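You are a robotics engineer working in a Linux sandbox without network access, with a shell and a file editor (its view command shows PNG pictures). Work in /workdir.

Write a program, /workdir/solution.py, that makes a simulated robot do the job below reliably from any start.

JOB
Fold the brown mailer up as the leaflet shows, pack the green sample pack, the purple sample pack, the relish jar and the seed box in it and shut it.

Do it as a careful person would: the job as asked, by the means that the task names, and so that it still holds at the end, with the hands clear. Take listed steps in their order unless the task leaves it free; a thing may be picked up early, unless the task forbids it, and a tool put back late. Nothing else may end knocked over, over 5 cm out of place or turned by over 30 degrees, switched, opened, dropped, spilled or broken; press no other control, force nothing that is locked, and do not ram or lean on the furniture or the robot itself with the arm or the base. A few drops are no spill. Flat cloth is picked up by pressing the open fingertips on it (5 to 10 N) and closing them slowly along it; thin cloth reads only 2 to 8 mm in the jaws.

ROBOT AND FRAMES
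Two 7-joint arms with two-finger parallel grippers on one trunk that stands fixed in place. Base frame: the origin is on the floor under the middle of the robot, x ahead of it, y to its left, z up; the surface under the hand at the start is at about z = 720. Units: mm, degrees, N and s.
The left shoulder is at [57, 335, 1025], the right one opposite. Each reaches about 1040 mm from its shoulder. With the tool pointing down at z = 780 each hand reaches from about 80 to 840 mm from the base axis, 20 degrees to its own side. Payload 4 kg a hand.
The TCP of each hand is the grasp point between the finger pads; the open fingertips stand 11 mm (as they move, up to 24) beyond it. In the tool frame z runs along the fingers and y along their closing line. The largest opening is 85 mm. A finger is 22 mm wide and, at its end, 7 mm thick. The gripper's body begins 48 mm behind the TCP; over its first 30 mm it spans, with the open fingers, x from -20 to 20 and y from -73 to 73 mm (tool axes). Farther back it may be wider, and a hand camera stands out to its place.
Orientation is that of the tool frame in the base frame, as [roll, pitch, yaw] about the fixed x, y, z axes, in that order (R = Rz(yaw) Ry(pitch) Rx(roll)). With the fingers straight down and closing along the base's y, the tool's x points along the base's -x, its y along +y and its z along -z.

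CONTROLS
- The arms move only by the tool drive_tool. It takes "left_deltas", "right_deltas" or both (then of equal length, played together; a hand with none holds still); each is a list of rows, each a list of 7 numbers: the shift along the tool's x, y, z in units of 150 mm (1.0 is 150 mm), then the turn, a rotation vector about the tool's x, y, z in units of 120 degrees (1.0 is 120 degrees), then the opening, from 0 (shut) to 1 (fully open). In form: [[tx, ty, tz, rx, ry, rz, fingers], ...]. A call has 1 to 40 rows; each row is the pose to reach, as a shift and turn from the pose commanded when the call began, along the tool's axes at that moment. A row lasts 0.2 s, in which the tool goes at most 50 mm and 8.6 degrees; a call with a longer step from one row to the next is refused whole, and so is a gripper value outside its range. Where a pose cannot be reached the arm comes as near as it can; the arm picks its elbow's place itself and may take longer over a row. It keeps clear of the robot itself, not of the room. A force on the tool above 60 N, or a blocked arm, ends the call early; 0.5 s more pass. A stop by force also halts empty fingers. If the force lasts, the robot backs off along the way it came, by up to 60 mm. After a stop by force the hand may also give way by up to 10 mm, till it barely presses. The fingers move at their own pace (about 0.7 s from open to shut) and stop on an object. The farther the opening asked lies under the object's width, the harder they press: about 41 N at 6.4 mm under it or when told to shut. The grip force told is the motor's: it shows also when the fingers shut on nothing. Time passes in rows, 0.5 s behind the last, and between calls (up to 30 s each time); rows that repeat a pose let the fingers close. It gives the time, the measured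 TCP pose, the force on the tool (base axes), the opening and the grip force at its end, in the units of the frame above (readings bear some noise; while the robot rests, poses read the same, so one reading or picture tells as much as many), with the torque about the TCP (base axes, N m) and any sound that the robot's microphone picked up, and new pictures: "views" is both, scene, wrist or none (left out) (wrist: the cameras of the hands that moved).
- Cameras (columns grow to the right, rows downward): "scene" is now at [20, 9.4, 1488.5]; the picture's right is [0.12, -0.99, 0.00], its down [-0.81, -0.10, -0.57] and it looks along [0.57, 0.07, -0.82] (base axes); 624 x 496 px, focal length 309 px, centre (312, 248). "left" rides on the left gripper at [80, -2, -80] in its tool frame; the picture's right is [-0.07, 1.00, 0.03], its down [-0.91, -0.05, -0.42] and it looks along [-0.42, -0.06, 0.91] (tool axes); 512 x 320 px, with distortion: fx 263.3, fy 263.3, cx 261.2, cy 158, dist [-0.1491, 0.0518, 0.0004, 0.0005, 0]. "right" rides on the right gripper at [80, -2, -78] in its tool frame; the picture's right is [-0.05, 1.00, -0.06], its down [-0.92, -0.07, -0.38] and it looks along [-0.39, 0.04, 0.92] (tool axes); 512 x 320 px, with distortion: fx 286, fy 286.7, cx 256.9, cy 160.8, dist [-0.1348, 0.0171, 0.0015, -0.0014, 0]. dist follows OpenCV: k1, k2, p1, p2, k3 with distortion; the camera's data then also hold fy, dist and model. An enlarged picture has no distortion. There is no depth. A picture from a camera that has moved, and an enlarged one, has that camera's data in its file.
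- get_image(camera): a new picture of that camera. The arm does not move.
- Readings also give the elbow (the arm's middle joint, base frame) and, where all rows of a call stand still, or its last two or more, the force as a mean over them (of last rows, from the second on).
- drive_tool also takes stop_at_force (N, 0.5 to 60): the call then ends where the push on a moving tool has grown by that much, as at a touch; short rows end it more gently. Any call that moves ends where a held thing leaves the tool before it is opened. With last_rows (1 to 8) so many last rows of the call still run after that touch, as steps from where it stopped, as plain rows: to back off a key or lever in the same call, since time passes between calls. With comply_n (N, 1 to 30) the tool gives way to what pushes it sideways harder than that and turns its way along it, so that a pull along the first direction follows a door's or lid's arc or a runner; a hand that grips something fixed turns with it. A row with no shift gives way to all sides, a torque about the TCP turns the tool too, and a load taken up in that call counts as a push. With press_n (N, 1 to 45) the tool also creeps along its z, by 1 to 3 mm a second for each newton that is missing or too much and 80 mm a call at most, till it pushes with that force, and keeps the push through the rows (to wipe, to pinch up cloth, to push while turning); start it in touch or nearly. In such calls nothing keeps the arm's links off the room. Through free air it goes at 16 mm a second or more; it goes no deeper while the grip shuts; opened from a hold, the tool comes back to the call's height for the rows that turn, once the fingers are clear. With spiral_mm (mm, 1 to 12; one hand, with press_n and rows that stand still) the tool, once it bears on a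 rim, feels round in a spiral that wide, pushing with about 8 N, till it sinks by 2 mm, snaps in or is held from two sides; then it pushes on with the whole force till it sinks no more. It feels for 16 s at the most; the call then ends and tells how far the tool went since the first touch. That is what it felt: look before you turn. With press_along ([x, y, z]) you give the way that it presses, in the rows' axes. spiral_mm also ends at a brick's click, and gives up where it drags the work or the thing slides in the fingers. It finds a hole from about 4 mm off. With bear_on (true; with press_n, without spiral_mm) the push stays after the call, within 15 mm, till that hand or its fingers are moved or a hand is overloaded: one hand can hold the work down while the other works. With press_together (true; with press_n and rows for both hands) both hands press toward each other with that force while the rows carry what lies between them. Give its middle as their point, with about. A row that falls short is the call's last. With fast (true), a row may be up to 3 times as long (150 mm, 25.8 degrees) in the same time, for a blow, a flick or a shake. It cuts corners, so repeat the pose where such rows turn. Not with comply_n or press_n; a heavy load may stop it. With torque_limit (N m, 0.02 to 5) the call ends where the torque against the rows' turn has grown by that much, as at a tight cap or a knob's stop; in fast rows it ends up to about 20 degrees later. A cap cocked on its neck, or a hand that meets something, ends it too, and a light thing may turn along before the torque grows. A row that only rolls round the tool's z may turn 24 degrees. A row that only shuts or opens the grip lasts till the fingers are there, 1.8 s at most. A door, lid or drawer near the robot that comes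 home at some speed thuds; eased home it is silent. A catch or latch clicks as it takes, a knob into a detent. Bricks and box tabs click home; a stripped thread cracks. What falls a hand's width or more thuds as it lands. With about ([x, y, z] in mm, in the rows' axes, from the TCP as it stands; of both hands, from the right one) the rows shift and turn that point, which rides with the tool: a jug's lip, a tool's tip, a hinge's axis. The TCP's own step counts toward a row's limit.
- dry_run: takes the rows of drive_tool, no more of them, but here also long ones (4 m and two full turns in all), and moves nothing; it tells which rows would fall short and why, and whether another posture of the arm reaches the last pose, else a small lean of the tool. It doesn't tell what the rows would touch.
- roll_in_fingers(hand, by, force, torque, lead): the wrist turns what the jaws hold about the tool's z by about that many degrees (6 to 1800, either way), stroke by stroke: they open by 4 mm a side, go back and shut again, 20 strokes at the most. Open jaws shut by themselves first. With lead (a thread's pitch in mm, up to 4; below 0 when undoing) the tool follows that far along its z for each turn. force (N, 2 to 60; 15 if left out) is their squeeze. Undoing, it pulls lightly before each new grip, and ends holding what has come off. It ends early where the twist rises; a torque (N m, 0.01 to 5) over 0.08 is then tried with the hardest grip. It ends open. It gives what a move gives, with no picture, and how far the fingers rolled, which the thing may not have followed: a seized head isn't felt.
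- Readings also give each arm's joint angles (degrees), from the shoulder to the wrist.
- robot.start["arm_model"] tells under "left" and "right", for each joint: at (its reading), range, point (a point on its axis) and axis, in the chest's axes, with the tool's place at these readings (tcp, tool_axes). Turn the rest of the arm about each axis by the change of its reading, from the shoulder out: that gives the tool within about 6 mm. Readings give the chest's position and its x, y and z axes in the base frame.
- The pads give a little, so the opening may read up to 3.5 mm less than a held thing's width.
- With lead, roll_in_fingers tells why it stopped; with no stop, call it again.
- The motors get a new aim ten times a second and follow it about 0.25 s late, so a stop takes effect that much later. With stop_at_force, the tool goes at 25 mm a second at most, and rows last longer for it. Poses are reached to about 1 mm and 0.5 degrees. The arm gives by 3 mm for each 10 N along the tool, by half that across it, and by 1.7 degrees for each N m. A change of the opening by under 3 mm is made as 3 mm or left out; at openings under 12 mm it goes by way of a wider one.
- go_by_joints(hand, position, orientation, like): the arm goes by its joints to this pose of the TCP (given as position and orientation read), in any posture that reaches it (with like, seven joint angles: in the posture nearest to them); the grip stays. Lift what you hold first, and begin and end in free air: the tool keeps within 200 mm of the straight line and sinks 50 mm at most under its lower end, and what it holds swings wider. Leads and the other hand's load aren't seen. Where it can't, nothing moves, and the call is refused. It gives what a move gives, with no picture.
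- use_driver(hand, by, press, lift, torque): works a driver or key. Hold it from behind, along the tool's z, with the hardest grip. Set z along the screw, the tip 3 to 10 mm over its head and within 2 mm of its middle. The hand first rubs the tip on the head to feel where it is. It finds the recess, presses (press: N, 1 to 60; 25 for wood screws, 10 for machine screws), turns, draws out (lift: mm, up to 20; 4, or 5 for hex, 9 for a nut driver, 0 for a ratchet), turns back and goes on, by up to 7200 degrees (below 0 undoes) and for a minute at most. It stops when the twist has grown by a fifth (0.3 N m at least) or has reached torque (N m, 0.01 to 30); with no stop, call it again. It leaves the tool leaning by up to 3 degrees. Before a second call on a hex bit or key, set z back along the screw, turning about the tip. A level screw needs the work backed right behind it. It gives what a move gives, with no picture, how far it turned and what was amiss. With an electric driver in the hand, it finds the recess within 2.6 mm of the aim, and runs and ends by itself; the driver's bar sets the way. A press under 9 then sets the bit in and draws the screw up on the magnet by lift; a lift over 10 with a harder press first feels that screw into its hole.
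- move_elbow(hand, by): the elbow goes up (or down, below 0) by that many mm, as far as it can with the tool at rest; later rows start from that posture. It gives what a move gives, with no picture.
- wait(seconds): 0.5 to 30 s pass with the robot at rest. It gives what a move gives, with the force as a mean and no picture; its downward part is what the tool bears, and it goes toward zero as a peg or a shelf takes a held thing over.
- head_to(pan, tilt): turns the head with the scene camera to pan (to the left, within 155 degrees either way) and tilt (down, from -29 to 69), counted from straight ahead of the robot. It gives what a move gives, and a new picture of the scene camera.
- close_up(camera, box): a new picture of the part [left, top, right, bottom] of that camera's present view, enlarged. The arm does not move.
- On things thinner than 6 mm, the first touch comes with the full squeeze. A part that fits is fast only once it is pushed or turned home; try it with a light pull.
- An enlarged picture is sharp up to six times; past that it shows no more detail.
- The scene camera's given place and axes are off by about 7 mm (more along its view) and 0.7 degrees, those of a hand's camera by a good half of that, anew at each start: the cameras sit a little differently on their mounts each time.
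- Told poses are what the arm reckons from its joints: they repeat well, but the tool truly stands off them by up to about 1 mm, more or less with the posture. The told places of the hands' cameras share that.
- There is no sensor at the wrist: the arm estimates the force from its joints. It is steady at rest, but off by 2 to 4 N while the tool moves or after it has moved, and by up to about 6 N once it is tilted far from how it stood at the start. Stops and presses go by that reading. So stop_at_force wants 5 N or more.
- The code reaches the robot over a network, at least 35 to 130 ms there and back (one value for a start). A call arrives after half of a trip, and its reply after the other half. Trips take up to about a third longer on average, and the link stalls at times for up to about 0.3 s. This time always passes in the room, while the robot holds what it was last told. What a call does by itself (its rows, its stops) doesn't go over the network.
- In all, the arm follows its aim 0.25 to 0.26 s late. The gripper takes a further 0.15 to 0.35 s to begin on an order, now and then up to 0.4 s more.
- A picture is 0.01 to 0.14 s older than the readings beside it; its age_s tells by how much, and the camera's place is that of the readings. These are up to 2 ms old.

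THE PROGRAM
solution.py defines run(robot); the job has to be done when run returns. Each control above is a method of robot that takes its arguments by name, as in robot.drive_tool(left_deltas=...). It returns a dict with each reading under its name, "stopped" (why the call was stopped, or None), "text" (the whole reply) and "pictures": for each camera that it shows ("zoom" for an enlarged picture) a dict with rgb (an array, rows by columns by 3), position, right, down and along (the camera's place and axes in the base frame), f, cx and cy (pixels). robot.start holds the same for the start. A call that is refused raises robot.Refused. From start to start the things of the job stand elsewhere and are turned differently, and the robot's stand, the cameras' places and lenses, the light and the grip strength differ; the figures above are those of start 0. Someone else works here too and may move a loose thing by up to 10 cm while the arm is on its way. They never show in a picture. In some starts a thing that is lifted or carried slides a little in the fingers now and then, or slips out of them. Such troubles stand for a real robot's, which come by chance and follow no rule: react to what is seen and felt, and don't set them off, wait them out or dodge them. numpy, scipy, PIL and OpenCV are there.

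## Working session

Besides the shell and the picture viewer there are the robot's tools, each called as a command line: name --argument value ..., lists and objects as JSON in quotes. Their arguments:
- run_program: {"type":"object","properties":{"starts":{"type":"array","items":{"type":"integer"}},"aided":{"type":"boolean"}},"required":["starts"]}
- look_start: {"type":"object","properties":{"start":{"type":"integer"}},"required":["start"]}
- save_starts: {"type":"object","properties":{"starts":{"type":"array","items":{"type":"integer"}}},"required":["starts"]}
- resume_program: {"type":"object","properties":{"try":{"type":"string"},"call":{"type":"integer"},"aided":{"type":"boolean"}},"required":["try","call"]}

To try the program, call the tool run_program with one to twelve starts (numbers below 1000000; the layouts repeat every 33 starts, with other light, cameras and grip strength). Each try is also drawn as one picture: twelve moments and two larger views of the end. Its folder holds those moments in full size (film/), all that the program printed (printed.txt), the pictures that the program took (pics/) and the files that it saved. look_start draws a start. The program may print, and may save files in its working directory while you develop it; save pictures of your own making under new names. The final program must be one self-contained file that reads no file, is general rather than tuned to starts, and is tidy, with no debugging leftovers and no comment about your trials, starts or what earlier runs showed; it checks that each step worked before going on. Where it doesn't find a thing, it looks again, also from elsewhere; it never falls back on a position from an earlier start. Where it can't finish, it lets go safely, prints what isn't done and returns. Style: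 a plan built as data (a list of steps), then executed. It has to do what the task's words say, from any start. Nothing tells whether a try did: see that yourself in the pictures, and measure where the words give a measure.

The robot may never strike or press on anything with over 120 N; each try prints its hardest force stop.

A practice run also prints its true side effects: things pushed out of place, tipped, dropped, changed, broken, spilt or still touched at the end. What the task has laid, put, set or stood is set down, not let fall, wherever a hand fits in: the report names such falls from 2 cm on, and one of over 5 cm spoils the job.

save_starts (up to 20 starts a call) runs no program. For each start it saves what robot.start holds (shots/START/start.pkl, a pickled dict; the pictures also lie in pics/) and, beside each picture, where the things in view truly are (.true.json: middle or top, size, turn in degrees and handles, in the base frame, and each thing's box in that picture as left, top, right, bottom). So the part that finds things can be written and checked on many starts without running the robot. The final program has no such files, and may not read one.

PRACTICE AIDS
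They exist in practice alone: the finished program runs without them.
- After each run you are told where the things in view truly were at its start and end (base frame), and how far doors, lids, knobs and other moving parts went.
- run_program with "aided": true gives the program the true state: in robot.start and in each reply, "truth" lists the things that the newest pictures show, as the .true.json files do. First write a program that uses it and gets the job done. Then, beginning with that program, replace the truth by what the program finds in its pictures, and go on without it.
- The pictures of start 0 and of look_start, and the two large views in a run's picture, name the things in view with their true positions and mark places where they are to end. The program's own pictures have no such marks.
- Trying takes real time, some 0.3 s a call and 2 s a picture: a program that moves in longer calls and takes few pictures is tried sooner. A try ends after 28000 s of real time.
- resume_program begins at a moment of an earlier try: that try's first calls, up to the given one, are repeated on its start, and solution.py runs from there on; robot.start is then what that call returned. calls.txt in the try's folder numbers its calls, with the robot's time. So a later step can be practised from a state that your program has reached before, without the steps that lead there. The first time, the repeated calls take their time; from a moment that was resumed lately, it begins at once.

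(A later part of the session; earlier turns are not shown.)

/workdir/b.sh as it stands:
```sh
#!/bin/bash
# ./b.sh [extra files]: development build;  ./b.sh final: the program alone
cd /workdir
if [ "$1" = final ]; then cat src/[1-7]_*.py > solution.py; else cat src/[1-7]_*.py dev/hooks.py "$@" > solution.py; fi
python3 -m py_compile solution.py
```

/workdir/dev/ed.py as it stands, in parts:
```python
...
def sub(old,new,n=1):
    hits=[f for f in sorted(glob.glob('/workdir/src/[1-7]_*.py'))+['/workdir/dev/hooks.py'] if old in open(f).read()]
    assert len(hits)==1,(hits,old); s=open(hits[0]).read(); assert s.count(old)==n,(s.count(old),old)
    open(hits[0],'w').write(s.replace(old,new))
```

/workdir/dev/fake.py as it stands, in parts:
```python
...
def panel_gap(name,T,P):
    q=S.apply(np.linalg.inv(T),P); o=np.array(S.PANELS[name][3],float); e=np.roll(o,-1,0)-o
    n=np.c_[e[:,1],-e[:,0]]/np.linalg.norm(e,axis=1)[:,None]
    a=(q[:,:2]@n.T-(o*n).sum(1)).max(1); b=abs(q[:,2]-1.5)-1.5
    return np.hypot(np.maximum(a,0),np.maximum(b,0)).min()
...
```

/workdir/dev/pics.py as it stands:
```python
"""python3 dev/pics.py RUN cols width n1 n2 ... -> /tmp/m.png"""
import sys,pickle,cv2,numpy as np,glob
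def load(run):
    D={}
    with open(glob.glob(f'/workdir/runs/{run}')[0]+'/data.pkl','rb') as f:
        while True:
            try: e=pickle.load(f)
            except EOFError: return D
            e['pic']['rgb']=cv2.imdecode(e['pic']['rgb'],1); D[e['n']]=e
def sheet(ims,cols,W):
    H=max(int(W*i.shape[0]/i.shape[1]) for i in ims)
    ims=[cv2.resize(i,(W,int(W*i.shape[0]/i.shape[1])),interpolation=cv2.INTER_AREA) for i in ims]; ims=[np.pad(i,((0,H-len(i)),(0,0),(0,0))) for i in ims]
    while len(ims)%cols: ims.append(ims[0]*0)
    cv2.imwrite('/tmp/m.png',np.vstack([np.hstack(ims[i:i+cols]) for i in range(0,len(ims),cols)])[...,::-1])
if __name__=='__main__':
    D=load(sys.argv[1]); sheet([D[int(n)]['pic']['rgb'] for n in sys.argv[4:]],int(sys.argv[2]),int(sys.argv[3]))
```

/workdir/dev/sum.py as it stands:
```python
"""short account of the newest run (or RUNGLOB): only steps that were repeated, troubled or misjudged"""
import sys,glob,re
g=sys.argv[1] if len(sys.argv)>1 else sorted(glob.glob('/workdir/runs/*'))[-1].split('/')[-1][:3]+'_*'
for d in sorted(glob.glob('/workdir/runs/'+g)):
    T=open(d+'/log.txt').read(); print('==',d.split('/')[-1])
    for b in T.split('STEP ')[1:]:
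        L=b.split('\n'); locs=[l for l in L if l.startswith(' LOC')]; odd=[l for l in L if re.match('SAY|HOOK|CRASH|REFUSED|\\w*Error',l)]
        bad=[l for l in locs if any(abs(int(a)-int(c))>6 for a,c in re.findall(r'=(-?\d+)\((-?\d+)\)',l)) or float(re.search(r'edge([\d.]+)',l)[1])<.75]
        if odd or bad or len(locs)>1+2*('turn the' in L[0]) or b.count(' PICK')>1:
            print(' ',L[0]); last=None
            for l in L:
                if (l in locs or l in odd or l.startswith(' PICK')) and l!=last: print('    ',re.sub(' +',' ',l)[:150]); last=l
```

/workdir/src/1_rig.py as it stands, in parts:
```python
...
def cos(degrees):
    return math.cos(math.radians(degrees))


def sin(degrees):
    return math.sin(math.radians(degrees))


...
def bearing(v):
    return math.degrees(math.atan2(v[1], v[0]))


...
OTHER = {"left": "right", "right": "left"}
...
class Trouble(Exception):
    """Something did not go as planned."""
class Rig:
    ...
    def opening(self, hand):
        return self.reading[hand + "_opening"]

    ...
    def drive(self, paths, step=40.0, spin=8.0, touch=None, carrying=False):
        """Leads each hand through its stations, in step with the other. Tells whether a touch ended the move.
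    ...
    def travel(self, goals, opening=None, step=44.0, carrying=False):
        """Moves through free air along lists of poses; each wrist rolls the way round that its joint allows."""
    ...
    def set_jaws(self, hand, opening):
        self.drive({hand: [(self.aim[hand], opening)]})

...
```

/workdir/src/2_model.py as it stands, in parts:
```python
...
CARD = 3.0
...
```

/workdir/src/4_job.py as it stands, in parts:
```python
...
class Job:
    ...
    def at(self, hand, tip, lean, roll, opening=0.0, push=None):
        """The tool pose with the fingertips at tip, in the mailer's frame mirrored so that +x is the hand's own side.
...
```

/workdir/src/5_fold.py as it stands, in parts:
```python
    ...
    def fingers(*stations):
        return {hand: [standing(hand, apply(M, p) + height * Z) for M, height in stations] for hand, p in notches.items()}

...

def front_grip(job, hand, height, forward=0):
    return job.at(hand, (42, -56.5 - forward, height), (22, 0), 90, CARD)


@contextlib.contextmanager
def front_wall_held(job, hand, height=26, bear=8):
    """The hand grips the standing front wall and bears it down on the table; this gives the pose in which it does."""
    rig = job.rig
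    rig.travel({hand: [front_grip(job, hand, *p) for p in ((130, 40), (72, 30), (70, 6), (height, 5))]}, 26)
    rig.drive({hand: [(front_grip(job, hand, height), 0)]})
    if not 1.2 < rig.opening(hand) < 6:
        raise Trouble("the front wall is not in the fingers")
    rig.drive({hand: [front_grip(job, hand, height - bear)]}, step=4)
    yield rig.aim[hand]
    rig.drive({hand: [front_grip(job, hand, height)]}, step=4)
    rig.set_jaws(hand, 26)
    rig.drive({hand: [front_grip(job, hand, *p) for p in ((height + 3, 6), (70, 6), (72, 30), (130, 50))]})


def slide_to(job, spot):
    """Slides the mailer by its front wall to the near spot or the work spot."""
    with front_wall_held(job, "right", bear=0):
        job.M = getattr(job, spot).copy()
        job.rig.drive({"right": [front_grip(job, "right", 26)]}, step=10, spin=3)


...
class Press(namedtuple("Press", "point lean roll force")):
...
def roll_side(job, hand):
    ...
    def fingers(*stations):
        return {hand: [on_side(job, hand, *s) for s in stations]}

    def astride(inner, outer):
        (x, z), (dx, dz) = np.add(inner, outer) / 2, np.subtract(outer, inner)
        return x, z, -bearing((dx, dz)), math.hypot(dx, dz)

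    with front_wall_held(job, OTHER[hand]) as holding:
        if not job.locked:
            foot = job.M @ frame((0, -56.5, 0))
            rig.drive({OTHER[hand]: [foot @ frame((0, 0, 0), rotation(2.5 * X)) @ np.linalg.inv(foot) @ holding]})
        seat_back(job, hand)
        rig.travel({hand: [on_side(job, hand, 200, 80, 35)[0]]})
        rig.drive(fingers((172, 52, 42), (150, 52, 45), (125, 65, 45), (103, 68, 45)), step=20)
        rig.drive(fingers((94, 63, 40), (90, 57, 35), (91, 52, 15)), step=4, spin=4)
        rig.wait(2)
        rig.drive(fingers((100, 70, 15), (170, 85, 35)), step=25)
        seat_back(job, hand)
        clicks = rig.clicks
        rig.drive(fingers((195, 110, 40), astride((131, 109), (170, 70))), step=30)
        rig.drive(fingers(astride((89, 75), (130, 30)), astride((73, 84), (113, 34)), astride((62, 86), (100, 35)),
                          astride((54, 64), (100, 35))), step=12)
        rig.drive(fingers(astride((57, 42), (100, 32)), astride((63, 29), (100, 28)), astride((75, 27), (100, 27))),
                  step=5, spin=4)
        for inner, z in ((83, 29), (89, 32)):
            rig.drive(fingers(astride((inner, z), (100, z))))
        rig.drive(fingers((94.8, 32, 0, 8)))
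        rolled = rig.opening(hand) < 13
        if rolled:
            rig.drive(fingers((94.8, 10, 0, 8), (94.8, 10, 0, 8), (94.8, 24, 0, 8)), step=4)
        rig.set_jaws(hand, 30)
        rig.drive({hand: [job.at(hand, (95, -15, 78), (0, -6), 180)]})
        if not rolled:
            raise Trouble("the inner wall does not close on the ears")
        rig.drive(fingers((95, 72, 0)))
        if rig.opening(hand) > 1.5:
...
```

```bash
cd /workdir && for s in 101 68 134; do echo == $s; grep -A9 "ironed" runs/034_start$s/log.txt | grep -v "^--" | sed -E 's/\[[0-9]+\] //; s/ err\[[^]]*\]//; s/\| M[^ ]* y[^ ]* t[0-9]+//; s/ (tuck|lid|LlidWg|RlidWg)=[-0-9]+//g; s/\.[0-9]?//g; s/ +/ /g; s/\[ /[/g' | cut -c1-110; done; python3 dev/pics.py 039_start20 2 620 $(sed -n '/^STEP 16 /,$p' runs/039_start20/log.txt | grep -o "pic[0-9]*" | head -1 | tr -d pic)
```

```text
== 101
ironed: r tip[89 -7 62] F[6 -1 21] o0/33N RWt=73 RbE=129 RfE=147 RiW=23 RoW=94 fW=85 
roll: r tip[79 -8 36] F[1 0 0] o45/0N RWt=68 RbE=90 RfE=90 RiW=53 RoW=90 fW=86 
roll: r tip[82 -8 27] F[0 0 3] o37/0N | RWt=80 RbE=91 RiW=59 
roll: r tip[89 -8 26] F[2 0 0] o24/3N | RWt=85 RbE=90 RfE=89 RiW=72 RoW=89 
roll: r tip[92 -8 27] F[0 2 -3] o18/5N RbE=89 RiW=81 
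roll: r tip[95 -8 30] F[-0 -0 -1] o11/4N LoW=1 RWt=70 RbE=90 RfE=90 RiW=106 RoW=90 fW=89 
roll: r tip[96 -8 30] F[1 2 -2] o9/42N | RiW=110 
roll: r tip[95 -7 28] F[7 -0 16] o9/44N RWt=71 RiW=109 fW=88 
roll: r tip[95 -6 27] F[9 -2 28] o9/43N fW=86 
roll: r tip[95 -6 26] F[11 -5 41] o9/42N | 
ironed: l tip[-91 -6 61] F[-9 -4 20] o0/35N LWt=97 LbE=96 LfE=97 LiW=30 LoW=91 
roll: l tip[-79 -8 36] F[-3 -1 -0] o44/1N LWt=80 LbE=89 LfE=89 LiW=42 LoW=89 
roll: l tip[-82 -8 28] F[-0 -0 -0] o36/0N | LWt=90 LbE=90 LfE=90 LiW=49 LoW=90 
roll: l tip[-88 -7 26] F[-0 -1 1] o24/1N | LWt=97 LiW=58 LoW=89 
roll: l tip[-91 -8 27] F[3 -1 -3 ] o19/11N LWt=93 LbE=89 LfE=89 LiW=69 
roll: l tip[-95 -7 30] F[-0 -0 -3] o14/12N LWt=75 LfE=90 LiW=96 
roll: l tip[-97 -7 30 ] F[-3 -1 -2] o9/37N LWt=70 LbE=90 LiW=110 LoW=90 
roll: l tip[-96 -7 28] F[-6 -3 18 ] o9/37N 
roll: l tip[-96 -7 28] F[-9 -6 31] o9/37N | 
roll: l tip[-96 -6 28] F[-11 -10 44 ] o9/37N | LWt=71 
== 68
ironed: r tip[88 -7 62] F[5 -5 24] o0/18N | RWt=69 RbE=109 RfE=148 RiW=21 RoW=94 bW=78 fW=85 
roll: r tip[78 -8 37] F[0 -0 1] o44/0N RWt=61 RbE=94 RfE=90 RiW=60 RoW=90 fW=87 
STOP 258 stopped in row 3 (right hand): the held thing left the tool; the commanded pose is now the measured o
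roll: r tip[81 -7 29] F[1 -1 2] o37/1N | RWt=59 RbE=93 RiW=80 
roll: r tip[88 -7 28] F[0 -3 3] o26/5N | RWt=56 RbE=89 RiW=97 RoW=89 
roll: r tip[90 -8 28] F[-2 -1 -0] o20/10N | RWt=52 RiW=108 bW=79 
roll: r tip[93 -8 29] F[-4 -2 -5] o16/17N RiW=114 RoW=90 fW=88 
roll: r tip[95 -7 29] F[1 -1 -5] o10/26N | RWt=54 RbE=90 RiW=123 bW=80 
roll: r tip[95 -6 28] F[6 -3 16] o9/24N RWt=56 
roll: r tip[95 -6 28] F[8 -7 28] o9/23N | RWt=58 RiW=122 bW=81 
ironed: l tip[-90 -7 57 ] F[-3 -0 9] o0/22N | LWt=99 LbE=-31 LfE=-55 LiW=39 LoW=83 RiW=56 
STOP 327 ['left hand out of reach, approached as far as the arm can: row 6 (row 6: joint 7 at its end (1 is at
roll: l tip[-82 -6 40] F[-4 0 7] o45/3N LWt=75 LbE=-32 LfE=-68 LiW=43 LoW=88 fW=91 
roll: l tip[-85 -6 33] F[-5 -0 8] o38/3N | LWt=86 LfE=-69 LiW=50 
roll: l tip[-91 -7 30] F[-5 0 6 ] o24/6N | LWt=94 LfE=-72 LiW=60 LoW=90 
roll: l tip[-93 -7 30] F[-2 0 2] o20/9N LWt=96 LiW=64 
roll: l tip[-94 -8 30] F[0 1 -1] o19/24N LWt=94 LfE=-71 LiW=68 LoW=89 
roll: l tip[-94 -7 31 ] F[0 0 -1] o18/24N LfE=-70 LiW=69 LoW=88 
roll: l tip[-94 -7 30] F[0 -3 13] o18/23N 
roll: l tip[-94 -7 30] F[0 -6 23] o18/24N LfE=-69 
== 134
ironed: r tip[90 -7 62] F[8 -2 23] o0/15N RWt=76 RbE=148 RfE=-82 RiW=18 RoW=94 fW=86 
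STOP 246 stopped in row 5 (right hand): the held thing left the tool; the commanded pose is now the measured o
roll: r tip[80 -7 36] F[2 -0 4] o44/1N | RWt=73 RbE=89 RfE=-59 RiW=51 RoW=86 bW=84 fW=87 
roll: r tip[83 -7 28] F[2 -1 5] o35/2N | RWt=80 RfE=-63 RiW=62 RoW=88 
roll: r tip[88 -7 28 ] F[1 0 3] o26/3N | RWt=84 RfE=-65 RiW=69 
roll: r tip[92 -8 28 ] F[-1 0 1] o17/3N | RfE=-66 RiW=81 RoW=89 
roll: r tip[94 -7 30] F[-2 1 1] o15/14N RWt=78 RfE=-68 RiW=91 fW=88 
roll: r tip[96 -7 31] F[1 1 1] o10/24N | RWt=69 RbE=90 RfE=-70 RiW=109 RoW=90 
roll: r tip[96 -6 30 ] F[6 -1 22] o9/25N RWt=70 RfE=-71 RiW=110 fW=87 
roll: r tip[96 -6 29] F[8 -5 34] o9/25N | RWt=76 RfE=-72 RiW=104 fW=86 
ironed: l tip[-88 -7 51] F[-0 0 1] o0/20N LWt=90 LfE=-38 LiW=44 LoW=56 
STOP 316 stopped in row 11 (left hand): the held thing left the tool; the commanded pose is now the measured o
STOP 320 stopped in row 5 (left hand): the held thing left the tool; the commanded pose is now the measured on
roll: l tip[-79 -7 37] F[-5 1 0] o44/2N LWt=82 LfE=-56 LiW=43 LoW=83 
roll: l tip[-81 -7 30] F[-5 2 5] o37/3N | LWt=91 LfE=-62 LiW=48 LoW=86 
roll: l tip[-88 -7 28] F[-3 1 4 ] o26/3N | LWt=99 LfE=-65 LiW=55 LoW=87 
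roll: l tip[-90 -7 28] F[-1 1 0] o19/10N LWt=98 LfE=-66 LiW=64 LoW=88 
roll: l tip[-93 -7 30] F[-0 1 -4] o18/22N LWt=93 LiW=71 
roll: l tip[-93 -7 30] F[0 1 -4] o18/21N | LWt=92 LiW=72 
roll: l tip[-93 -6 29 ] F[-4 -2 18] o18/22N LWt=91 LfE=-67 LiW=74 
```

```bash
cd /workdir && for d in runs/034_* runs/038_* runs/039_*; do echo $d $(stat -c '%w' $d | cut -c12-19) $(stat -c '%y' $d/solution.py $d/log.txt $d/film.png | cut -c12-19) $(tail -1 $d/calls.txt); done; ls -l --time-style=full-iso runs/039_start9/pics | awk '{print $7,$9}' | cut -c1-8,19- | sed -n '2p;10p;30p;60p'; stat -c '%y' solution.py; grep -h -A1 "go_home.*J" runs/039_start68/log.txt | grep -o "[lr]J.*\]" | tail -32 | tr '\n' ';'
```

```text
runs/034_start101 10:48:12 10:48:12 11:01:26 00:00:00 213 482.3 s close_up
runs/034_start134 10:48:12 10:48:12 11:00:35 00:00:00 217 487.4 s close_up
runs/034_start35 10:48:12 10:48:12 11:01:08 00:00:00 213 479.8 s close_up
runs/034_start68 10:48:12 10:48:12 11:00:36 00:00:00 216 488.4 s close_up
runs/038_start2 12:47:57 12:47:57 13:12:04 00:00:00 467 943.8 s go_by_joints
runs/039_start20 14:40:36 14:40:36 14:58:15 00:00:00 390 770.1 s close_up
runs/039_start68 14:40:42 14:40:42 14:56:54 00:00:00 345 683.1 s close_up
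runs/039_start9 14:40:36 14:40:36 15:01:37 00:00:00 436 884.5 s close_up
00:00:00 000_left.json
00:00:00 007_zoom.json
00:00:00 044_zoom.json
00:00:00 144_zoom.json
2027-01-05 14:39:49.630565314 +0000
lJ[-58,12,-70,93,11,82,97] rJ[-57,12,-69,92,11,82,97];rJ[-62,20,-85,92,20,85,86];lJ[-63,21,-86,93,21,85,85];rJ[-63,21,-87,93,22,86,84];lJ[-63,22,-88,93,22,86,83] rJ[-63,21,-86,93,21,86,85];lJ[-62,22,-86,92,21,86,84] rJ[-62,21,-87,92,22,86,84];lJ[-63,22,-87,92,22,86,84] rJ[-63,21,-86,93,21,85,84];lJ[-63,22,-87,92,22,86,83] rJ[-62,24,-89,92,24,87,81];rJ[-63,26,-92,92,26,88,79];lJ[-63,22,-88,92,22,86,84] rJ[-62,20,-84,92,20,85,86];lJ[-62,22,-87,92,22,86,83] rJ[-62,25,-91,92,25,87,80];rJ[-63,20,-85,92,20,85,86];lJ[72,11,87,96,168,-83,-53] rJ[-62,23,-88,92,23,87,82];lJ[73,14,95,83,165,-97,-49];lJ[-62,23,-88,92,23,86,83] rJ[-62,18,-81,92,18,84,89];lJ[-63,24,-90,92,24,87,81] rJ[-63,23,-88,92,23,86,83];lJ[-63,22,-88,92,22,86,83] rJ[-63,22,-88,92,22,86,83];lJ[-54,9,-63,93,8,82,100] rJ[-63,23,-88,92,22,86,83];lJ[-52,10,-61,93,8,82,100] rJ[-63,22,-88,92,22,86,83];lJ[-54,10,-63,93,8,82,100] rJ[-63,23,-88,92,23,86,83];lJ[-54,10,-64,93,9,82,99] rJ[-62,22,-88,92,22,86,83];
```

```bash
cd /workdir; cat > /tmp/e.py <<'E'
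import sys; sys.path.insert(0,'/workdir/dev'); from ed import sub
sub('''def front_grip(job, hand, height, forward=0):
    return job.at(hand, (42, -56.5 - forward, height), (22, 0), 90, CARD)
''','''def front_grip(job, hand, height, forward=0, lean=22):
    return job.at(hand, (42, -56.5 - forward, height), (lean, 0), 90, CARD)
''')
s=open('/workdir/src/5_fold.py').read()
sub(s[s.index("def front_wall_held"):s.index("def slide_to")],'''def front_wall_held(job, hand, height=26, bear=8, lean=22):
    """The hand grips the standing front wall and bears it down on the table; this gives the pose in which it does."""
    def grip(z, forward=0):
        return front_grip(job, hand, z, forward, lean)

    rig = job.rig
    rig.travel({hand: [grip(130, 40), grip(72, 30), grip(70, 6), grip(height, 5)]}, 26)
    rig.drive({hand: [(grip(height), 0)]})
    if not 1.2 < rig.opening(hand) < 6:
        raise Trouble("the front wall is not in the fingers")
    rig.drive({hand: [grip(height - bear)]}, step=4)
    yield rig.aim[hand]
    rig.drive({hand: [grip(height)]}, step=4)
    rig.set_jaws(hand, 26)
    rig.drive({hand: [grip(height + 3, 6), grip(70, 6), grip(72, 30), grip(130, 50)]})


''')
sub('''        return x, z, -bearing((dx, dz)), math.hypot(dx, dz)

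    with front_wall_held(job, OTHER[hand]) as holding:
''','''        return x, z, -bearing((dx, dz)), math.hypot(dx, dz)

    def scooping(inner, slope, slack=0):
        """The inner fingertip at a point, closing upward on the wall's top: that lifts the tabs over the base."""
        across = np.array([cos(slope), sin(slope)])
        return astride(inner, inner + (np.subtract((100, 60), inner) @ across + slack) * across)

    with front_wall_held(job, OTHER[hand], lean=33) as holding:
''')
sub('''        rig.drive(fingers(astride((57, 42), (100, 32)), astride((63, 29), (100, 28)), astride((75, 27), (100, 27))),
                  step=5, spin=4)
        for inner, z in ((83, 29), (89, 32)):
            rig.drive(fingers(astride((inner, z), (100, z))))
        rig.drive(fingers((94.8, 32, 0, 8)))
''','''        rig.drive(fingers(astride((57, 42), (100, 32)), scooping((62, 29), 0), scooping((70, 21), 17)), step=5, spin=4)
        for inner in ((79, 23), (86, 25.5), (91, 27.5)):
            rig.drive(fingers(scooping(inner, 17)))
        rig.drive(fingers(astride((86, 30), (104, 30))), step=5, spin=4)
        rig.drive(fingers((94.8, 32, 0, 8)))
''')
E
python3 /tmp/e.py; ./b.sh final; python3 dev/fake.py 505 -20 B 'roll' 2>&1 | grep -E "hands|J[0-9]|far|--|rB:R[^i]|lB:L" | cut -c1-160;  python3 dev/fake.py 485 -70 '' 'roll' 2>&1 | grep -E "J[0-9]|far|--" | cut -c1-160
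```

```text
-- roll the left inner wall in
34s roll_side:1064 n14 hands=19@13
35s roll_side:1066 n1 hands=24@0
36s roll_side:1066 n1 hands=28@0
41s roll_side:1071 n11 lB:LfE=2@5
-- roll the right inner wall in
59s front_wall_held:880<roll_side:1049 n2 lB:fW=0@0 lB:LfE=5@1
84s roll_side:1062 n11 rB:RiW=0@4 rB:RoW=3@7 rB:RWt=0@7
87s roll_side:1064 n14 rB:RiW=0@0 hands=21@13
88s roll_side:1066 n1 hands=25@0
89s roll_side:1066 n1 hands=24@0
89s roll_side:1066 n1 hands=26@0
-- roll the left inner wall in
-- roll the right inner wall in
```

```bash
cd /workdir && sed -i 's/    n=np.c_\[e\[:,1\],-e\[:,0\]\]\/np.linalg.norm(e,axis=1)\[:,None\]/    n=np.c_[e[:,1],-e[:,0]]\/np.linalg.norm(e,axis=1)[:,None]*np.sign((o[:,0]*e[:,1]-o[:,1]*e[:,0]).sum())/' dev/fake.py && python3 dev/fake.py 505 -20 B 'roll' 2>&1 | grep -E "front_wall_held" | grep -v "B:fW=0@0$" | cut -c1-160; ./b.sh
```

```text
3s front_wall_held:876<roll_side:1049 n13 rB:RiW=3@12
4s front_wall_held:877<roll_side:1049 n1 rB:fW=0@0 rB:RiW=3@0
5s front_wall_held:880<roll_side:1049 n2 rB:fW=0@0 rB:RiW=1@1 rB:RfE=5@1
49s front_wall_held:882<roll_side:1049 n3 rB:fW=0@0 rB:RiW=1@0
50s front_wall_held:883<roll_side:1049 n1 rB:RiW=3@0
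51s front_wall_held:884<roll_side:1049 n6 rB:RiW=5@0
59s front_wall_held:880<roll_side:1049 n2 lB:fW=0@0 lB:LWt=1@1 lB:LiW=1@1 lB:LfE=5@1
102s front_wall_held:882<roll_side:1049 n2 lB:fW=0@0 lB:LWt=3@0 lB:LiW=4@0
```

```bash
cd /workdir && sed -i 's/OTHER\[hand\], lean=33)/OTHER[hand], lean=29)/' src/5_fold.py && ./b.sh final && python3 dev/fake.py 505 -20 B 'roll' 2>&1 | grep -E "front_wall_held|hands=[01]" | grep -v "B:fW=0@0$" | cut -c1-160; ./b.sh
```

```text
34s roll_side:1064 n14 lB:LiW=0@0 hands=10@13
35s roll_side:1066 n1 hands=14@0
36s roll_side:1066 n1 hands=18@0
59s front_wall_held:880<roll_side:1049 n2 lB:fW=0@0 lB:LWt=5@1 lB:LiW=5@1
87s roll_side:1064 n14 rB:RiW=0@0 hands=13@13
88s roll_side:1066 n1 hands=17@0
89s roll_side:1066 n1 hands=16@0
89s roll_side:1066 n1 hands=19@0
```

```bash
cd /workdir && sed -i 's/scooping((70, 21), 17)/scooping((70, 21), 14)/; s/scooping(inner, 17)/scooping(inner, 16)/' src/5_fold.py && ./b.sh
```

```text
(no output)
```

run_program --starts '[20,68,3]' --aided true

```text
start 20: the program ran to its end; ended at 969 s after 472 calls; force stops 0; side effects: none; picture: runs/040_start20/film.png
truly, at the start (base frame, mm): brown mailer middle [607.0, -96.0, 713.0], turned 139.0 degrees; sample pack middle [815.0, -278.0, 728.0], turned 85.0 degrees; brown mailer inside top [604.0, -99.0, 715.0], turned 139.0 degrees; sample pack middle [985.0, 118.0, 728.0], turned 90.0 degrees; relish jar middle [539.0, 169.0, 730.0], turned -149.0 degrees; seed box middle [719.0, -300.0, 721.0], turned -150.0 degrees; brown mailer left lid wing middle [578.0, -296.0, 713.0], turned to 0.0 degrees (shut 90.0, open 0.0); brown mailer tuck flap middle [444.0, -285.0, 713.0], turned to -0.0 degrees (shut 90.0, open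 0.0); brown mailer lid middle [496.0, -224.0, 713.0], turned to -0.0 degrees (shut 90.0, open 0.0); brown mailer left back ear middle [643.0, -238.0, 713.0], turned to 0.0 degrees (shut 90.0, open 0.0); brown mailer right front ear middle [571.0, 46.0, 713.0], turned to -0.0 degrees (shut 90.0, open 0.0); brown mailer right inner wall middle [462.0, 29.0, 713.0], turned to 0.0 degrees (shut 90.0, open 0.0); brown mailer back wall middle [551.0, -161.0, 713.0], turned to -0.0 degrees (shut 90.0, open 0.0); brown mailer right wall top middle [486.0, 8.0, 713.0], turned to 0.0 degrees (shut 90.0, open 0.0); brown mailer right outer wall middle [510.0, -13.0, 713.0], turned to -0.0 degrees (shut 90.0, open 0.0); brown mailer left outer wall middle [703.0, -179.0, 713.0], turned to -0.0 degrees (shut 90.0, open 0.0)
truly, at the end (base frame, mm): brown mailer middle [501.0, -20.0, 713.0], turned -89.0 degrees; sample pack middle [519.0, 37.0, 731.0], turned 90.0 degrees; brown mailer inside top [505.0, -20.0, 715.0], turned -89.0 degrees; sample pack middle [521.0, -79.0, 731.0], turned 91.0 degrees; relish jar middle [531.0, -21.0, 733.0], turned 32.0 degrees; seed box middle [474.0, -21.0, 724.0], turned 0.0 degrees; brown mailer right wall top middle [502.0, -115.0, 771.0], turned to 92.9 degrees (shut 90.0, open 0.0); brown mailer right front ear middle [470.0, -115.0, 741.0], turned to 89.5 degrees (shut 90.0, open 0.0); brown mailer right outer wall middle [502.0, -119.0, 743.0], turned to 89.5 degrees (shut 90.0, open 0.0); brown mailer left wall top middle [500.0, 75.0, 771.0], turned to 92.9 degrees (shut 90.0, open 0.0); brown mailer right lid wing middle [502.0, -104.0, 748.0], turned to 97.9 degrees (shut 90.0, open 0.0); brown mailer right inner wall middle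 [502.0, -111.0, 742.0], turned to 86.4 degrees (shut 90.0, open 0.0); brown mailer right back ear middle [533.0, -115.0, 740.0], turned to 89.5 degrees (shut 90.0, open 0.0); brown mailer left front ear middle [468.0, 75.0, 741.0], turned to 89.5 degrees (shut 90.0, open 0.0); brown mailer left outer wall middle [500.0, 78.0, 743.0], turned to 89.5 degrees (shut 90.0, open 0.0); brown mailer left inner wall middle [500.0, 71.0, 742.0], turned to 86.4 degrees (shut 90.0, open 0.0)
truly, parts that move: brown mailer left lid wing turns from 90 (shut) to 0 (open) degrees: 0 at the start, 0 to 168.7 on the way, 99.5 at the end; brown mailer tuck flap turns from 90 (shut) to 0 (open) degrees: -0 at the start, -0 to 105.7 on the way, 88.3 at the end; brown mailer lid turns from 90 (shut) to 0 (open) degrees: -0 at the start, -4.3 to 91.3 on the way, 91.3 at the end; brown mailer left back ear turns from 90 (shut) to 0 (open) degrees: 0 at the start, -40.1 to 158.5 on the way, 89.5 at the end; brown mailer right front ear turns from 90 (shut) to 0 (open) degrees: -0 at the start, -58.6 to 172 on the way, 89.5 at the end; brown mailer right inner wall turns from 90 (shut) to 0 (open) degrees: 0 at the start, 0 to 110 on the way, 86.4 at the end; brown mailer back wall turns from 90 (shut) to 0 (open) degrees: -0 at the start, -0 to 151.5 on the way, 91.1 at the end; brown mailer right wall top turns from 90 (shut) to 0 (open) degrees: 0 at the start, 0 to 99 on the way, 92.9 at the end
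Trying to pack the green sample pack: stopped in row 9 (right hand): the held thing left the tool; the commanded pose is now the measured one
Trying to pack the seed box: a finger met something on its way to the seed box
The mailer is folded, packed and shut.

start 68: the program ran to its end; ended at 854 s after 431 calls; force stops 0; side effects: none; picture: runs/040_start68/film.png
truly, at the start (base frame, mm): brown mailer middle [462.0, -13.0, 722.0], turned -110.0 degrees; sample pack middle [705.0, -334.0, 738.0], turned -49.0 degrees; brown mailer inside top [466.0, -14.0, 723.0], turned -110.0 degrees; sample pack middle [737.0, 140.0, 738.0], turned -112.0 degrees; relish jar middle [702.0, 282.0, 738.0], turned -94.0 degrees; seed box middle [558.0, -294.0, 729.0], turned 107.0 degrees; brown mailer right back ear middle [501.0, -154.0, 722.0], turned to 0.0 degrees (shut 90.0, open 0.0); brown mailer right lid wing middle [586.0, -172.0, 722.0], turned to 0.0 degrees (shut 90.0, open 0.0); brown mailer right wall top middle [408.0, -163.0, 722.0], turned to 0.0 degrees (shut 90.0, open 0.0); brown mailer right inner wall middle [397.0, -193.0, 722.0], turned to 0.0 degrees (shut 90.0, open 0.0); brown mailer right outer wall middle [419.0, -133.0, 722.0], turned to -0.0 degrees (shut 90.0, open 0.0); brown mailer back wall middle [543.0, -42.0, 722.0], turned to -0.0 degrees (shut 90.0, open 0.0); brown mailer lid middle [621.0, -70.0, 722.0], turned to -0.0 degrees (shut 90.0, open 0.0); brown mailer left inner wall middle [527.0, 167.0, 722.0], turned to 0.0 degrees (shut 90.0, open 0.0); brown mailer left wall top middle [516.0, 137.0, 722.0], turned to 0.0 degrees (shut 90.0, open 0.0); brown mailer right front ear middle [342.0, -97.0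, 722.0], turned to -0.0 degrees (shut 90.0, open 0.0)
truly, at the end (base frame, mm): brown mailer middle [493.0, -50.0, 722.0], turned -89.0 degrees; sample pack middle [690.0, -313.0, 738.0], turned 0.0 degrees; brown mailer inside top [497.0, -50.0, 723.0], turned -89.0 degrees; sample pack middle [750.0, 155.0, 738.0], turned 180.0 degrees; relish jar middle [702.0, 282.0, 738.0], turned -94.0 degrees; seed box middle [600.0, -341.0, 729.0], turned 91.0 degrees; brown mailer right lid wing middle [550.0, -157.0, 836.0], turned to 1.1 degrees (shut 90.0, open 0.0); brown mailer right inner wall middle [495.0, -232.0, 759.0], turned to 26.8 degrees (shut 90.0, open 0.0); brown mailer tuck flap middle [536.0, -49.0, 912.0], turned to 30.3 degrees (shut 90.0, open 0.0); brown mailer right wall top middle [494.0, -207.0, 739.0], turned to -0.3 degrees (shut 90.0, open 0.0); brown mailer right front ear middle [462.0, -145.0, 749.0], turned to 89.5 degrees (shut 90.0, open 0.0); brown mailer left lid wing middle [547.0, 59.0, 836.0], turned to 1.3 degrees (shut 90.0, open 0.0); brown mailer right outer wall middle [494.0, -176.0, 730.0], turned to 15.8 degrees (shut 90.0, open 0.0); brown mailer right back ear middle [525.0, -148.0, 749.0], turned to 81.7 degrees (shut 90.0, open 0.0); brown mailer lid middle [549.0, -49.0, 835.0], turned to -0.9 degrees (shut 90.0, open 0.0); brown mailer left wall top middle [492.0, 45.0, 780.0], turned to 92.4 degrees (shut 90.0, open 0.0)
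truly, parts that move: brown mailer right back ear turns from 90 (shut) to 0 (open) degrees: 0 at the start, -48.6 to 155.2 on the way, 81.7 at the end; brown mailer right lid wing turns from 90 (shut) to 0 (open) degrees: 0 at the start, 0 to 12.7 on the way, 1.1 at the end; brown mailer right wall top turns from 90 (shut) to 0 (open) degrees: 0 at the start, -0.6 to 7.9 on the way, -0.3 at the end; brown mailer right inner wall turns from 90 (shut) to 0 (open) degrees: 0 at the start, 0 to 66.1 on the way, 26.8 at the end; brown mailer right outer wall turns from 90 (shut) to 0 (open) degrees: -0 at the start, -0.1 to 86.8 on the way, 15.8 at the end; brown mailer back wall turns from 90 (shut) to 0 (open) degrees: -0 at the start, -0 to 153.2 on the way, 91 at the end; brown mailer lid turns from 90 (shut) to 0 (open) degrees: -0 at the start, -2.2 to 12.1 on the way, -0.9 at the end; brown mailer left inner wall turns from 90 (shut) to 0 (open) degrees: 0 at the start, 0 to 109.3 on the way, 86.9 at the end
Not done: roll the right inner wall in; pack the green sample pack; pack the purple sample pack; pack the relish jar; pack the seed box; fold the left wing of the lid; fold the right wing of the lid; tuck the flap in and shut the lid.

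start 3: the program ran to its end; ended at 1038 s after 532 calls; force stops 0; side effects: none; picture: runs/040_start3/film.png
truly, at the start (base frame, mm): brown mailer middle [596.0, -29.0, 719.0], turned -174.0 degrees; sample pack middle [815.0, 280.0, 733.0], turned 85.0 degrees; brown mailer inside top [596.0, -33.0, 720.0], turned -174.0 degrees; sample pack middle [541.0, 276.0, 733.0], turned -25.0 degrees; relish jar middle [848.0, -78.0, 736.0], turned -27.0 degrees; seed box middle [727.0, -333.0, 726.0], turned 26.0 degrees; brown mailer right lid wing middle [505.0, -209.0, 719.0], turned to 0.0 degrees (shut 90.0, open 0.0); brown mailer right back ear middle [485.0, -124.0, 719.0], turned to 0.0 degrees (shut 90.0, open 0.0); brown mailer lid middle [613.0, -197.0, 719.0], turned to -0.0 degrees (shut 90.0, open 0.0); brown mailer tuck flap middle [621.0, -277.0, 719.0], turned to -0.0 degrees (shut 90.0, open 0.0); brown mailer back wall middle [605.0, -114.0, 719.0], turned to -0.0 degrees (shut 90.0, open 0.0); brown mailer right outer wall middle [469.0, -41.0, 719.0], turned to -0.0 degrees (shut 90.0, open 0.0); brown mailer right wall top middle [437.0, -44.0, 719.0], turned to 0.0 degrees (shut 90.0, open 0.0); brown mailer right inner wall middle [405.0, -48.0, 719.0], turned to 0.0 degrees (shut 90.0, open 0.0); brown mailer right front ear middle [469.0, 43.0, 719.0], turned to -0.0 degrees (shut 90.0, open 0.0); brown mailer left lid wing middle [721.0, -187.0, 719.0], turned to 0.0 degrees (shut 90.0, open 0.0)
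truly, at the end (base frame, mm): brown mailer middle [516.0, -70.0, 719.0], turned -94.0 degrees; sample pack middle [539.0, -14.0, 736.0], turned 87.0 degrees; brown mailer inside top [520.0, -71.0, 720.0], turned -94.0 degrees; sample pack middle [529.0, -129.0, 736.0], turned -95.0 degrees; relish jar middle [547.0, -73.0, 739.0], turned 59.0 degrees; seed box middle [491.0, -70.0, 729.0], turned 177.0 degrees; spray bottle middle [417.0, 438.0, 852.0], turned -117.0 degrees; brown mailer right lid wing middle [545.0, -156.0, 832.0], turned to 99.7 degrees (shut 90.0, open 0.0); brown mailer tuck flap middle [550.0, -73.0, 902.0], turned to 51.9 degrees (shut 90.0, open 0.0); brown mailer right wall top middle [510.0, -165.0, 777.0], turned to 92.8 degrees (shut 90.0, open 0.0); brown mailer right front ear middle [478.0, -163.0, 747.0], turned to 89.5 degrees (shut 90.0, open 0.0); brown mailer right outer wall middle [509.0, -169.0, 748.0], turned to 89.5 degrees (shut 90.0, open 0.0); brown mailer right inner wall middle [510.0, -162.0, 748.0], turned to 86.5 degrees (shut 90.0, open 0.0); brown mailer lid middle [571.0, -74.0, 832.0], turned to 1.0 degrees (shut 90.0, open 0.0); brown mailer right back ear middle [541.0, -167.0, 747.0], turned to 89.5 degrees (shut 90.0, open 0.0); brown mailer front wall middle [460.0, -67.0, 748.0], turned to 90.0 degrees (shut 90.0, open 0.0)
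truly, parts that move: brown mailer right lid wing turns from 90 (shut) to 0 (open) degrees: 0 at the start, 0 to 168.9 on the way, 99.7 at the end; brown mailer right back ear turns from 90 (shut) to 0 (open) degrees: 0 at the start, -46.2 to 156.4 on the way, 89.5 at the end; brown mailer lid turns from 90 (shut) to 0 (open) degrees: -0 at the start, -4.4 to 9.5 on the way, 1 at the end; brown mailer tuck flap turns from 90 (shut) to 0 (open) degrees: -0 at the start, -0 to 101.6 on the way, 51.9 at the end; brown mailer back wall turns from 90 (shut) to 0 (open) degrees: -0 at the start, -0 to 152.7 on the way, 90.2 at the end; brown mailer right outer wall turns from 90 (shut) to 0 (open) degrees: -0 at the start, -0.1 to 90.7 on the way, 89.5 at the end; brown mailer right wall top turns from 90 (shut) to 0 (open) degrees: 0 at the start, 0 to 98.5 on the way, 92.8 at the end; brown mailer right inner wall turns from 90 (shut) to 0 (open) degrees: 0 at the start, 0 to 109.6 on the way, 86.5 at the end
Trying to pack the seed box: the fingers found no seed box
Trying to pack the seed box: the fingers found no seed box
Trying to pack the seed box: the fingers found no seed box
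Trying to pack the seed box: the fingers found no seed box
Trying to tuck the flap in and shut the lid: stopped in row 16 (left hand): the arm was blocked (upper arm on something outside); the commanded pose is now the measured one
Trying to tuck the flap in and shut the lid: stopped in row 18 (left hand): the arm was blocked; the commanded pose is now the measured one
Trying to tuck the flap in and shut the lid: stopped in row 18 (left hand): the arm was blocked; the commanded pose is now the measured one
Not done: tuck the flap in and shut the lid.
```

```bash
cd /workdir && python3 dev/sum.py | cut -c1-130
```

```text
== 040_start20
  6 #76 [134] turn the blank's front to the robot
      LOC [-1. -0.1 -0.2] edge0.96
      LOC [-0.9 -0.6 0.5] edge0.93
      LOC [-0.6 -0.2 -0. ] edge0.94
      LOC [-0.5 -0.1 -0.2] edge0.93
      LOC [-0.5 -0.6 -0.3] edge0.92
      LOC [-0.2 0. -0.2] edge0.93
  14 #222 [472] raise the left side wall
      LOC [-0.3 -1.1 0.5] edge0.86 LoW=53(38) LiW=5(32) bW=77(77)
  18 #330 [678] pack the green sample pack
      PICK gree right 90 18 0 True
     SAY Trying to pack the green sample pack: stopped in row 9 (right hand): the held thing left the tool; the commanded pose is 
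      LOC [-0. -0.8 -0.4] edge0.99
      PICK gree right 90 18 0 True
      LOC [-0.2 -0.9 -0.4] edge1.00
  21 #392 [785] pack the seed box
      PICK seed right 0 0 0 True
      LOC [-0.3 -0.5 -0.3] edge1.00
      PICK seed left 180 0 0 True
     SAY Trying to pack the seed box: a finger met something on its way to the seed box
      LOC [-0.2 -0.9 -0.4] edge0.99
  24 #446 [898] tuck the flap in and shut the lid
      LOC [ 0.2 -0.6 -0.4] edge1.00 lid=90(91) tuck=85(88)
     SAY The mailer is folded, packed and shut.
== 040_start3
  6 #61 [102] turn the blank's front to the robot
      LOC [ 0.4 -0.2 0.2] edge0.94
      LOC [ 0.9 0.3 -0.6] edge0.93
      LOC [ 0.8 0.3 -0. ] edge0.93
      LOC [ 1.4 0.3 -0.3] edge0.93
  17 #260 [529] roll the right inner wall in
      LOC [ 1.2 -0.2 0.2] edge1.00 RoW=92(90) RWt=0(70) RiW=31(109)
      LOC [ 1.4 -0.3 -0.1] edge0.99 RoW=91(90)
  21 #376 [757] pack the seed box
      PICK seed right 0 0 0 True
      LOC [ 1.4 0.5 -0.3] edge1.00
      PICK seed left 180 0 0 True
     SAY Trying to pack the seed box: the fingers found no seed box
      LOC [1.8 0.7 0. ] edge1.00
      PICK seed left 180 0 0 True
     SAY Trying to pack the seed box: the fingers found no seed box
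      LOC [ 1.6 0.7 -0.5] edge1.00
      PICK seed left 180 0 0 True
     SAY Trying to pack the seed box: the fingers found no seed box
      LOC [ 1.6 0.8 -0.1] edge1.00
      PICK seed left 180 0 0 True
     SAY Trying to pack the seed box: the fingers found no seed box
      LOC [ 1.8 0.8 -0.4] edge1.00
  23 #464 [896] fold the right wing of the lid
      LOC [ 1.3 0.5 -0.1] edge0.94 RlidWg=107(100)
  24 #478 [931] tuck the flap in and shut the lid
     SAY Trying to tuck the flap in and shut the lid: stopped in row 16 (left hand): the arm was blocked (upper arm on something o
      LOC [1.5 0.5 0.1] edge0.93 lid=9(2) tuck=47(52)
     SAY Trying to tuck the flap in and shut the lid: stopped in row 18 (left hand): the arm was blocked; the commanded pose is no
      LOC [ 1.3 0.8 -0. ] edge0.93 lid=11(2) tuck=43(49)
     SAY Trying to tuck the flap in and shut the lid: stopped in row 18 (left hand): the arm was blocked; the commanded pose is no
      LOC [ 1.3 -0.2 -0. ] edge0.92 lid=13(1) tuck=45(52)
     SAY Not done: tuck the flap in and shut the lid.
== 040_start68
  6 #62 [97] turn the blank's front to the robot
      LOC [ 1. -0.3 -0.5] edge0.92
      LOC [ 0.2 0. -0.2] edge0.93
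      LOC [ 0.2 0.1 -0. ] edge0.93
      LOC [ 0.6 -0.2 -0.3] edge0.93
      LOC [ 0. -0.2 -0.6] edge0.92
      LOC [ 0.4 -0.1 0.2] edge0.91
  7 #113 [175] raise the front wall
      LOC [ 1.1 -0.6 0. ] edge0.85 fW=63(93) LfE=-28(-36) RfE=-28(-36)
      LOC [ 0.5 -0.1 0. ] edge0.94 fW=94(95) LfE=-39(-40) RfE=-37(-36)
  12 #185 [355] fold the left ears in
      LOC [1.1 0.2 0.3] edge0.89 LbE=96(86) LfE=87(87) bW=76(76) fW=89(90)
  13 #201 [412] fold the right ears in
      LOC [ 1.4 0.5 -0.4] edge0.86 RbE=81(80) RfE=90(90) bW=78(78) fW=63(90)
  14 #217 [452] raise the left side wall
      LOC [ 0. 0.2 -0.3] edge0.87 LoW=46(40) LiW=20(31) bW=78(78)
  15 #235 [486] raise the right side wall
      LOC [ 0.7 -0.3 -0.5] edge0.85 RoW=46(40) RiW=20(31) bW=78(78)
  17 #291 [591] roll the right inner wall in
      LOC [1.5 0.2 0.1] edge0.94 RoW=21(23) RWt=0(-1) RiW=26(26)
      LOC [1.2 0.1 0.2] edge0.96 RoW=21(23) RWt=0(-0) RiW=26(26)
      LOC [1. 0.3 0.5] edge0.94 RoW=15(16) RWt=1(-0) RiW=25(27)
      LOC [ 0.8 -0. -0.4] edge0.95 RoW=15(16) RWt=2(-0) RiW=24(27)
     SAY Not done: roll the right inner wall in; pack the green sample pack; pack the purple sample pack; pack the relish jar; pac
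```

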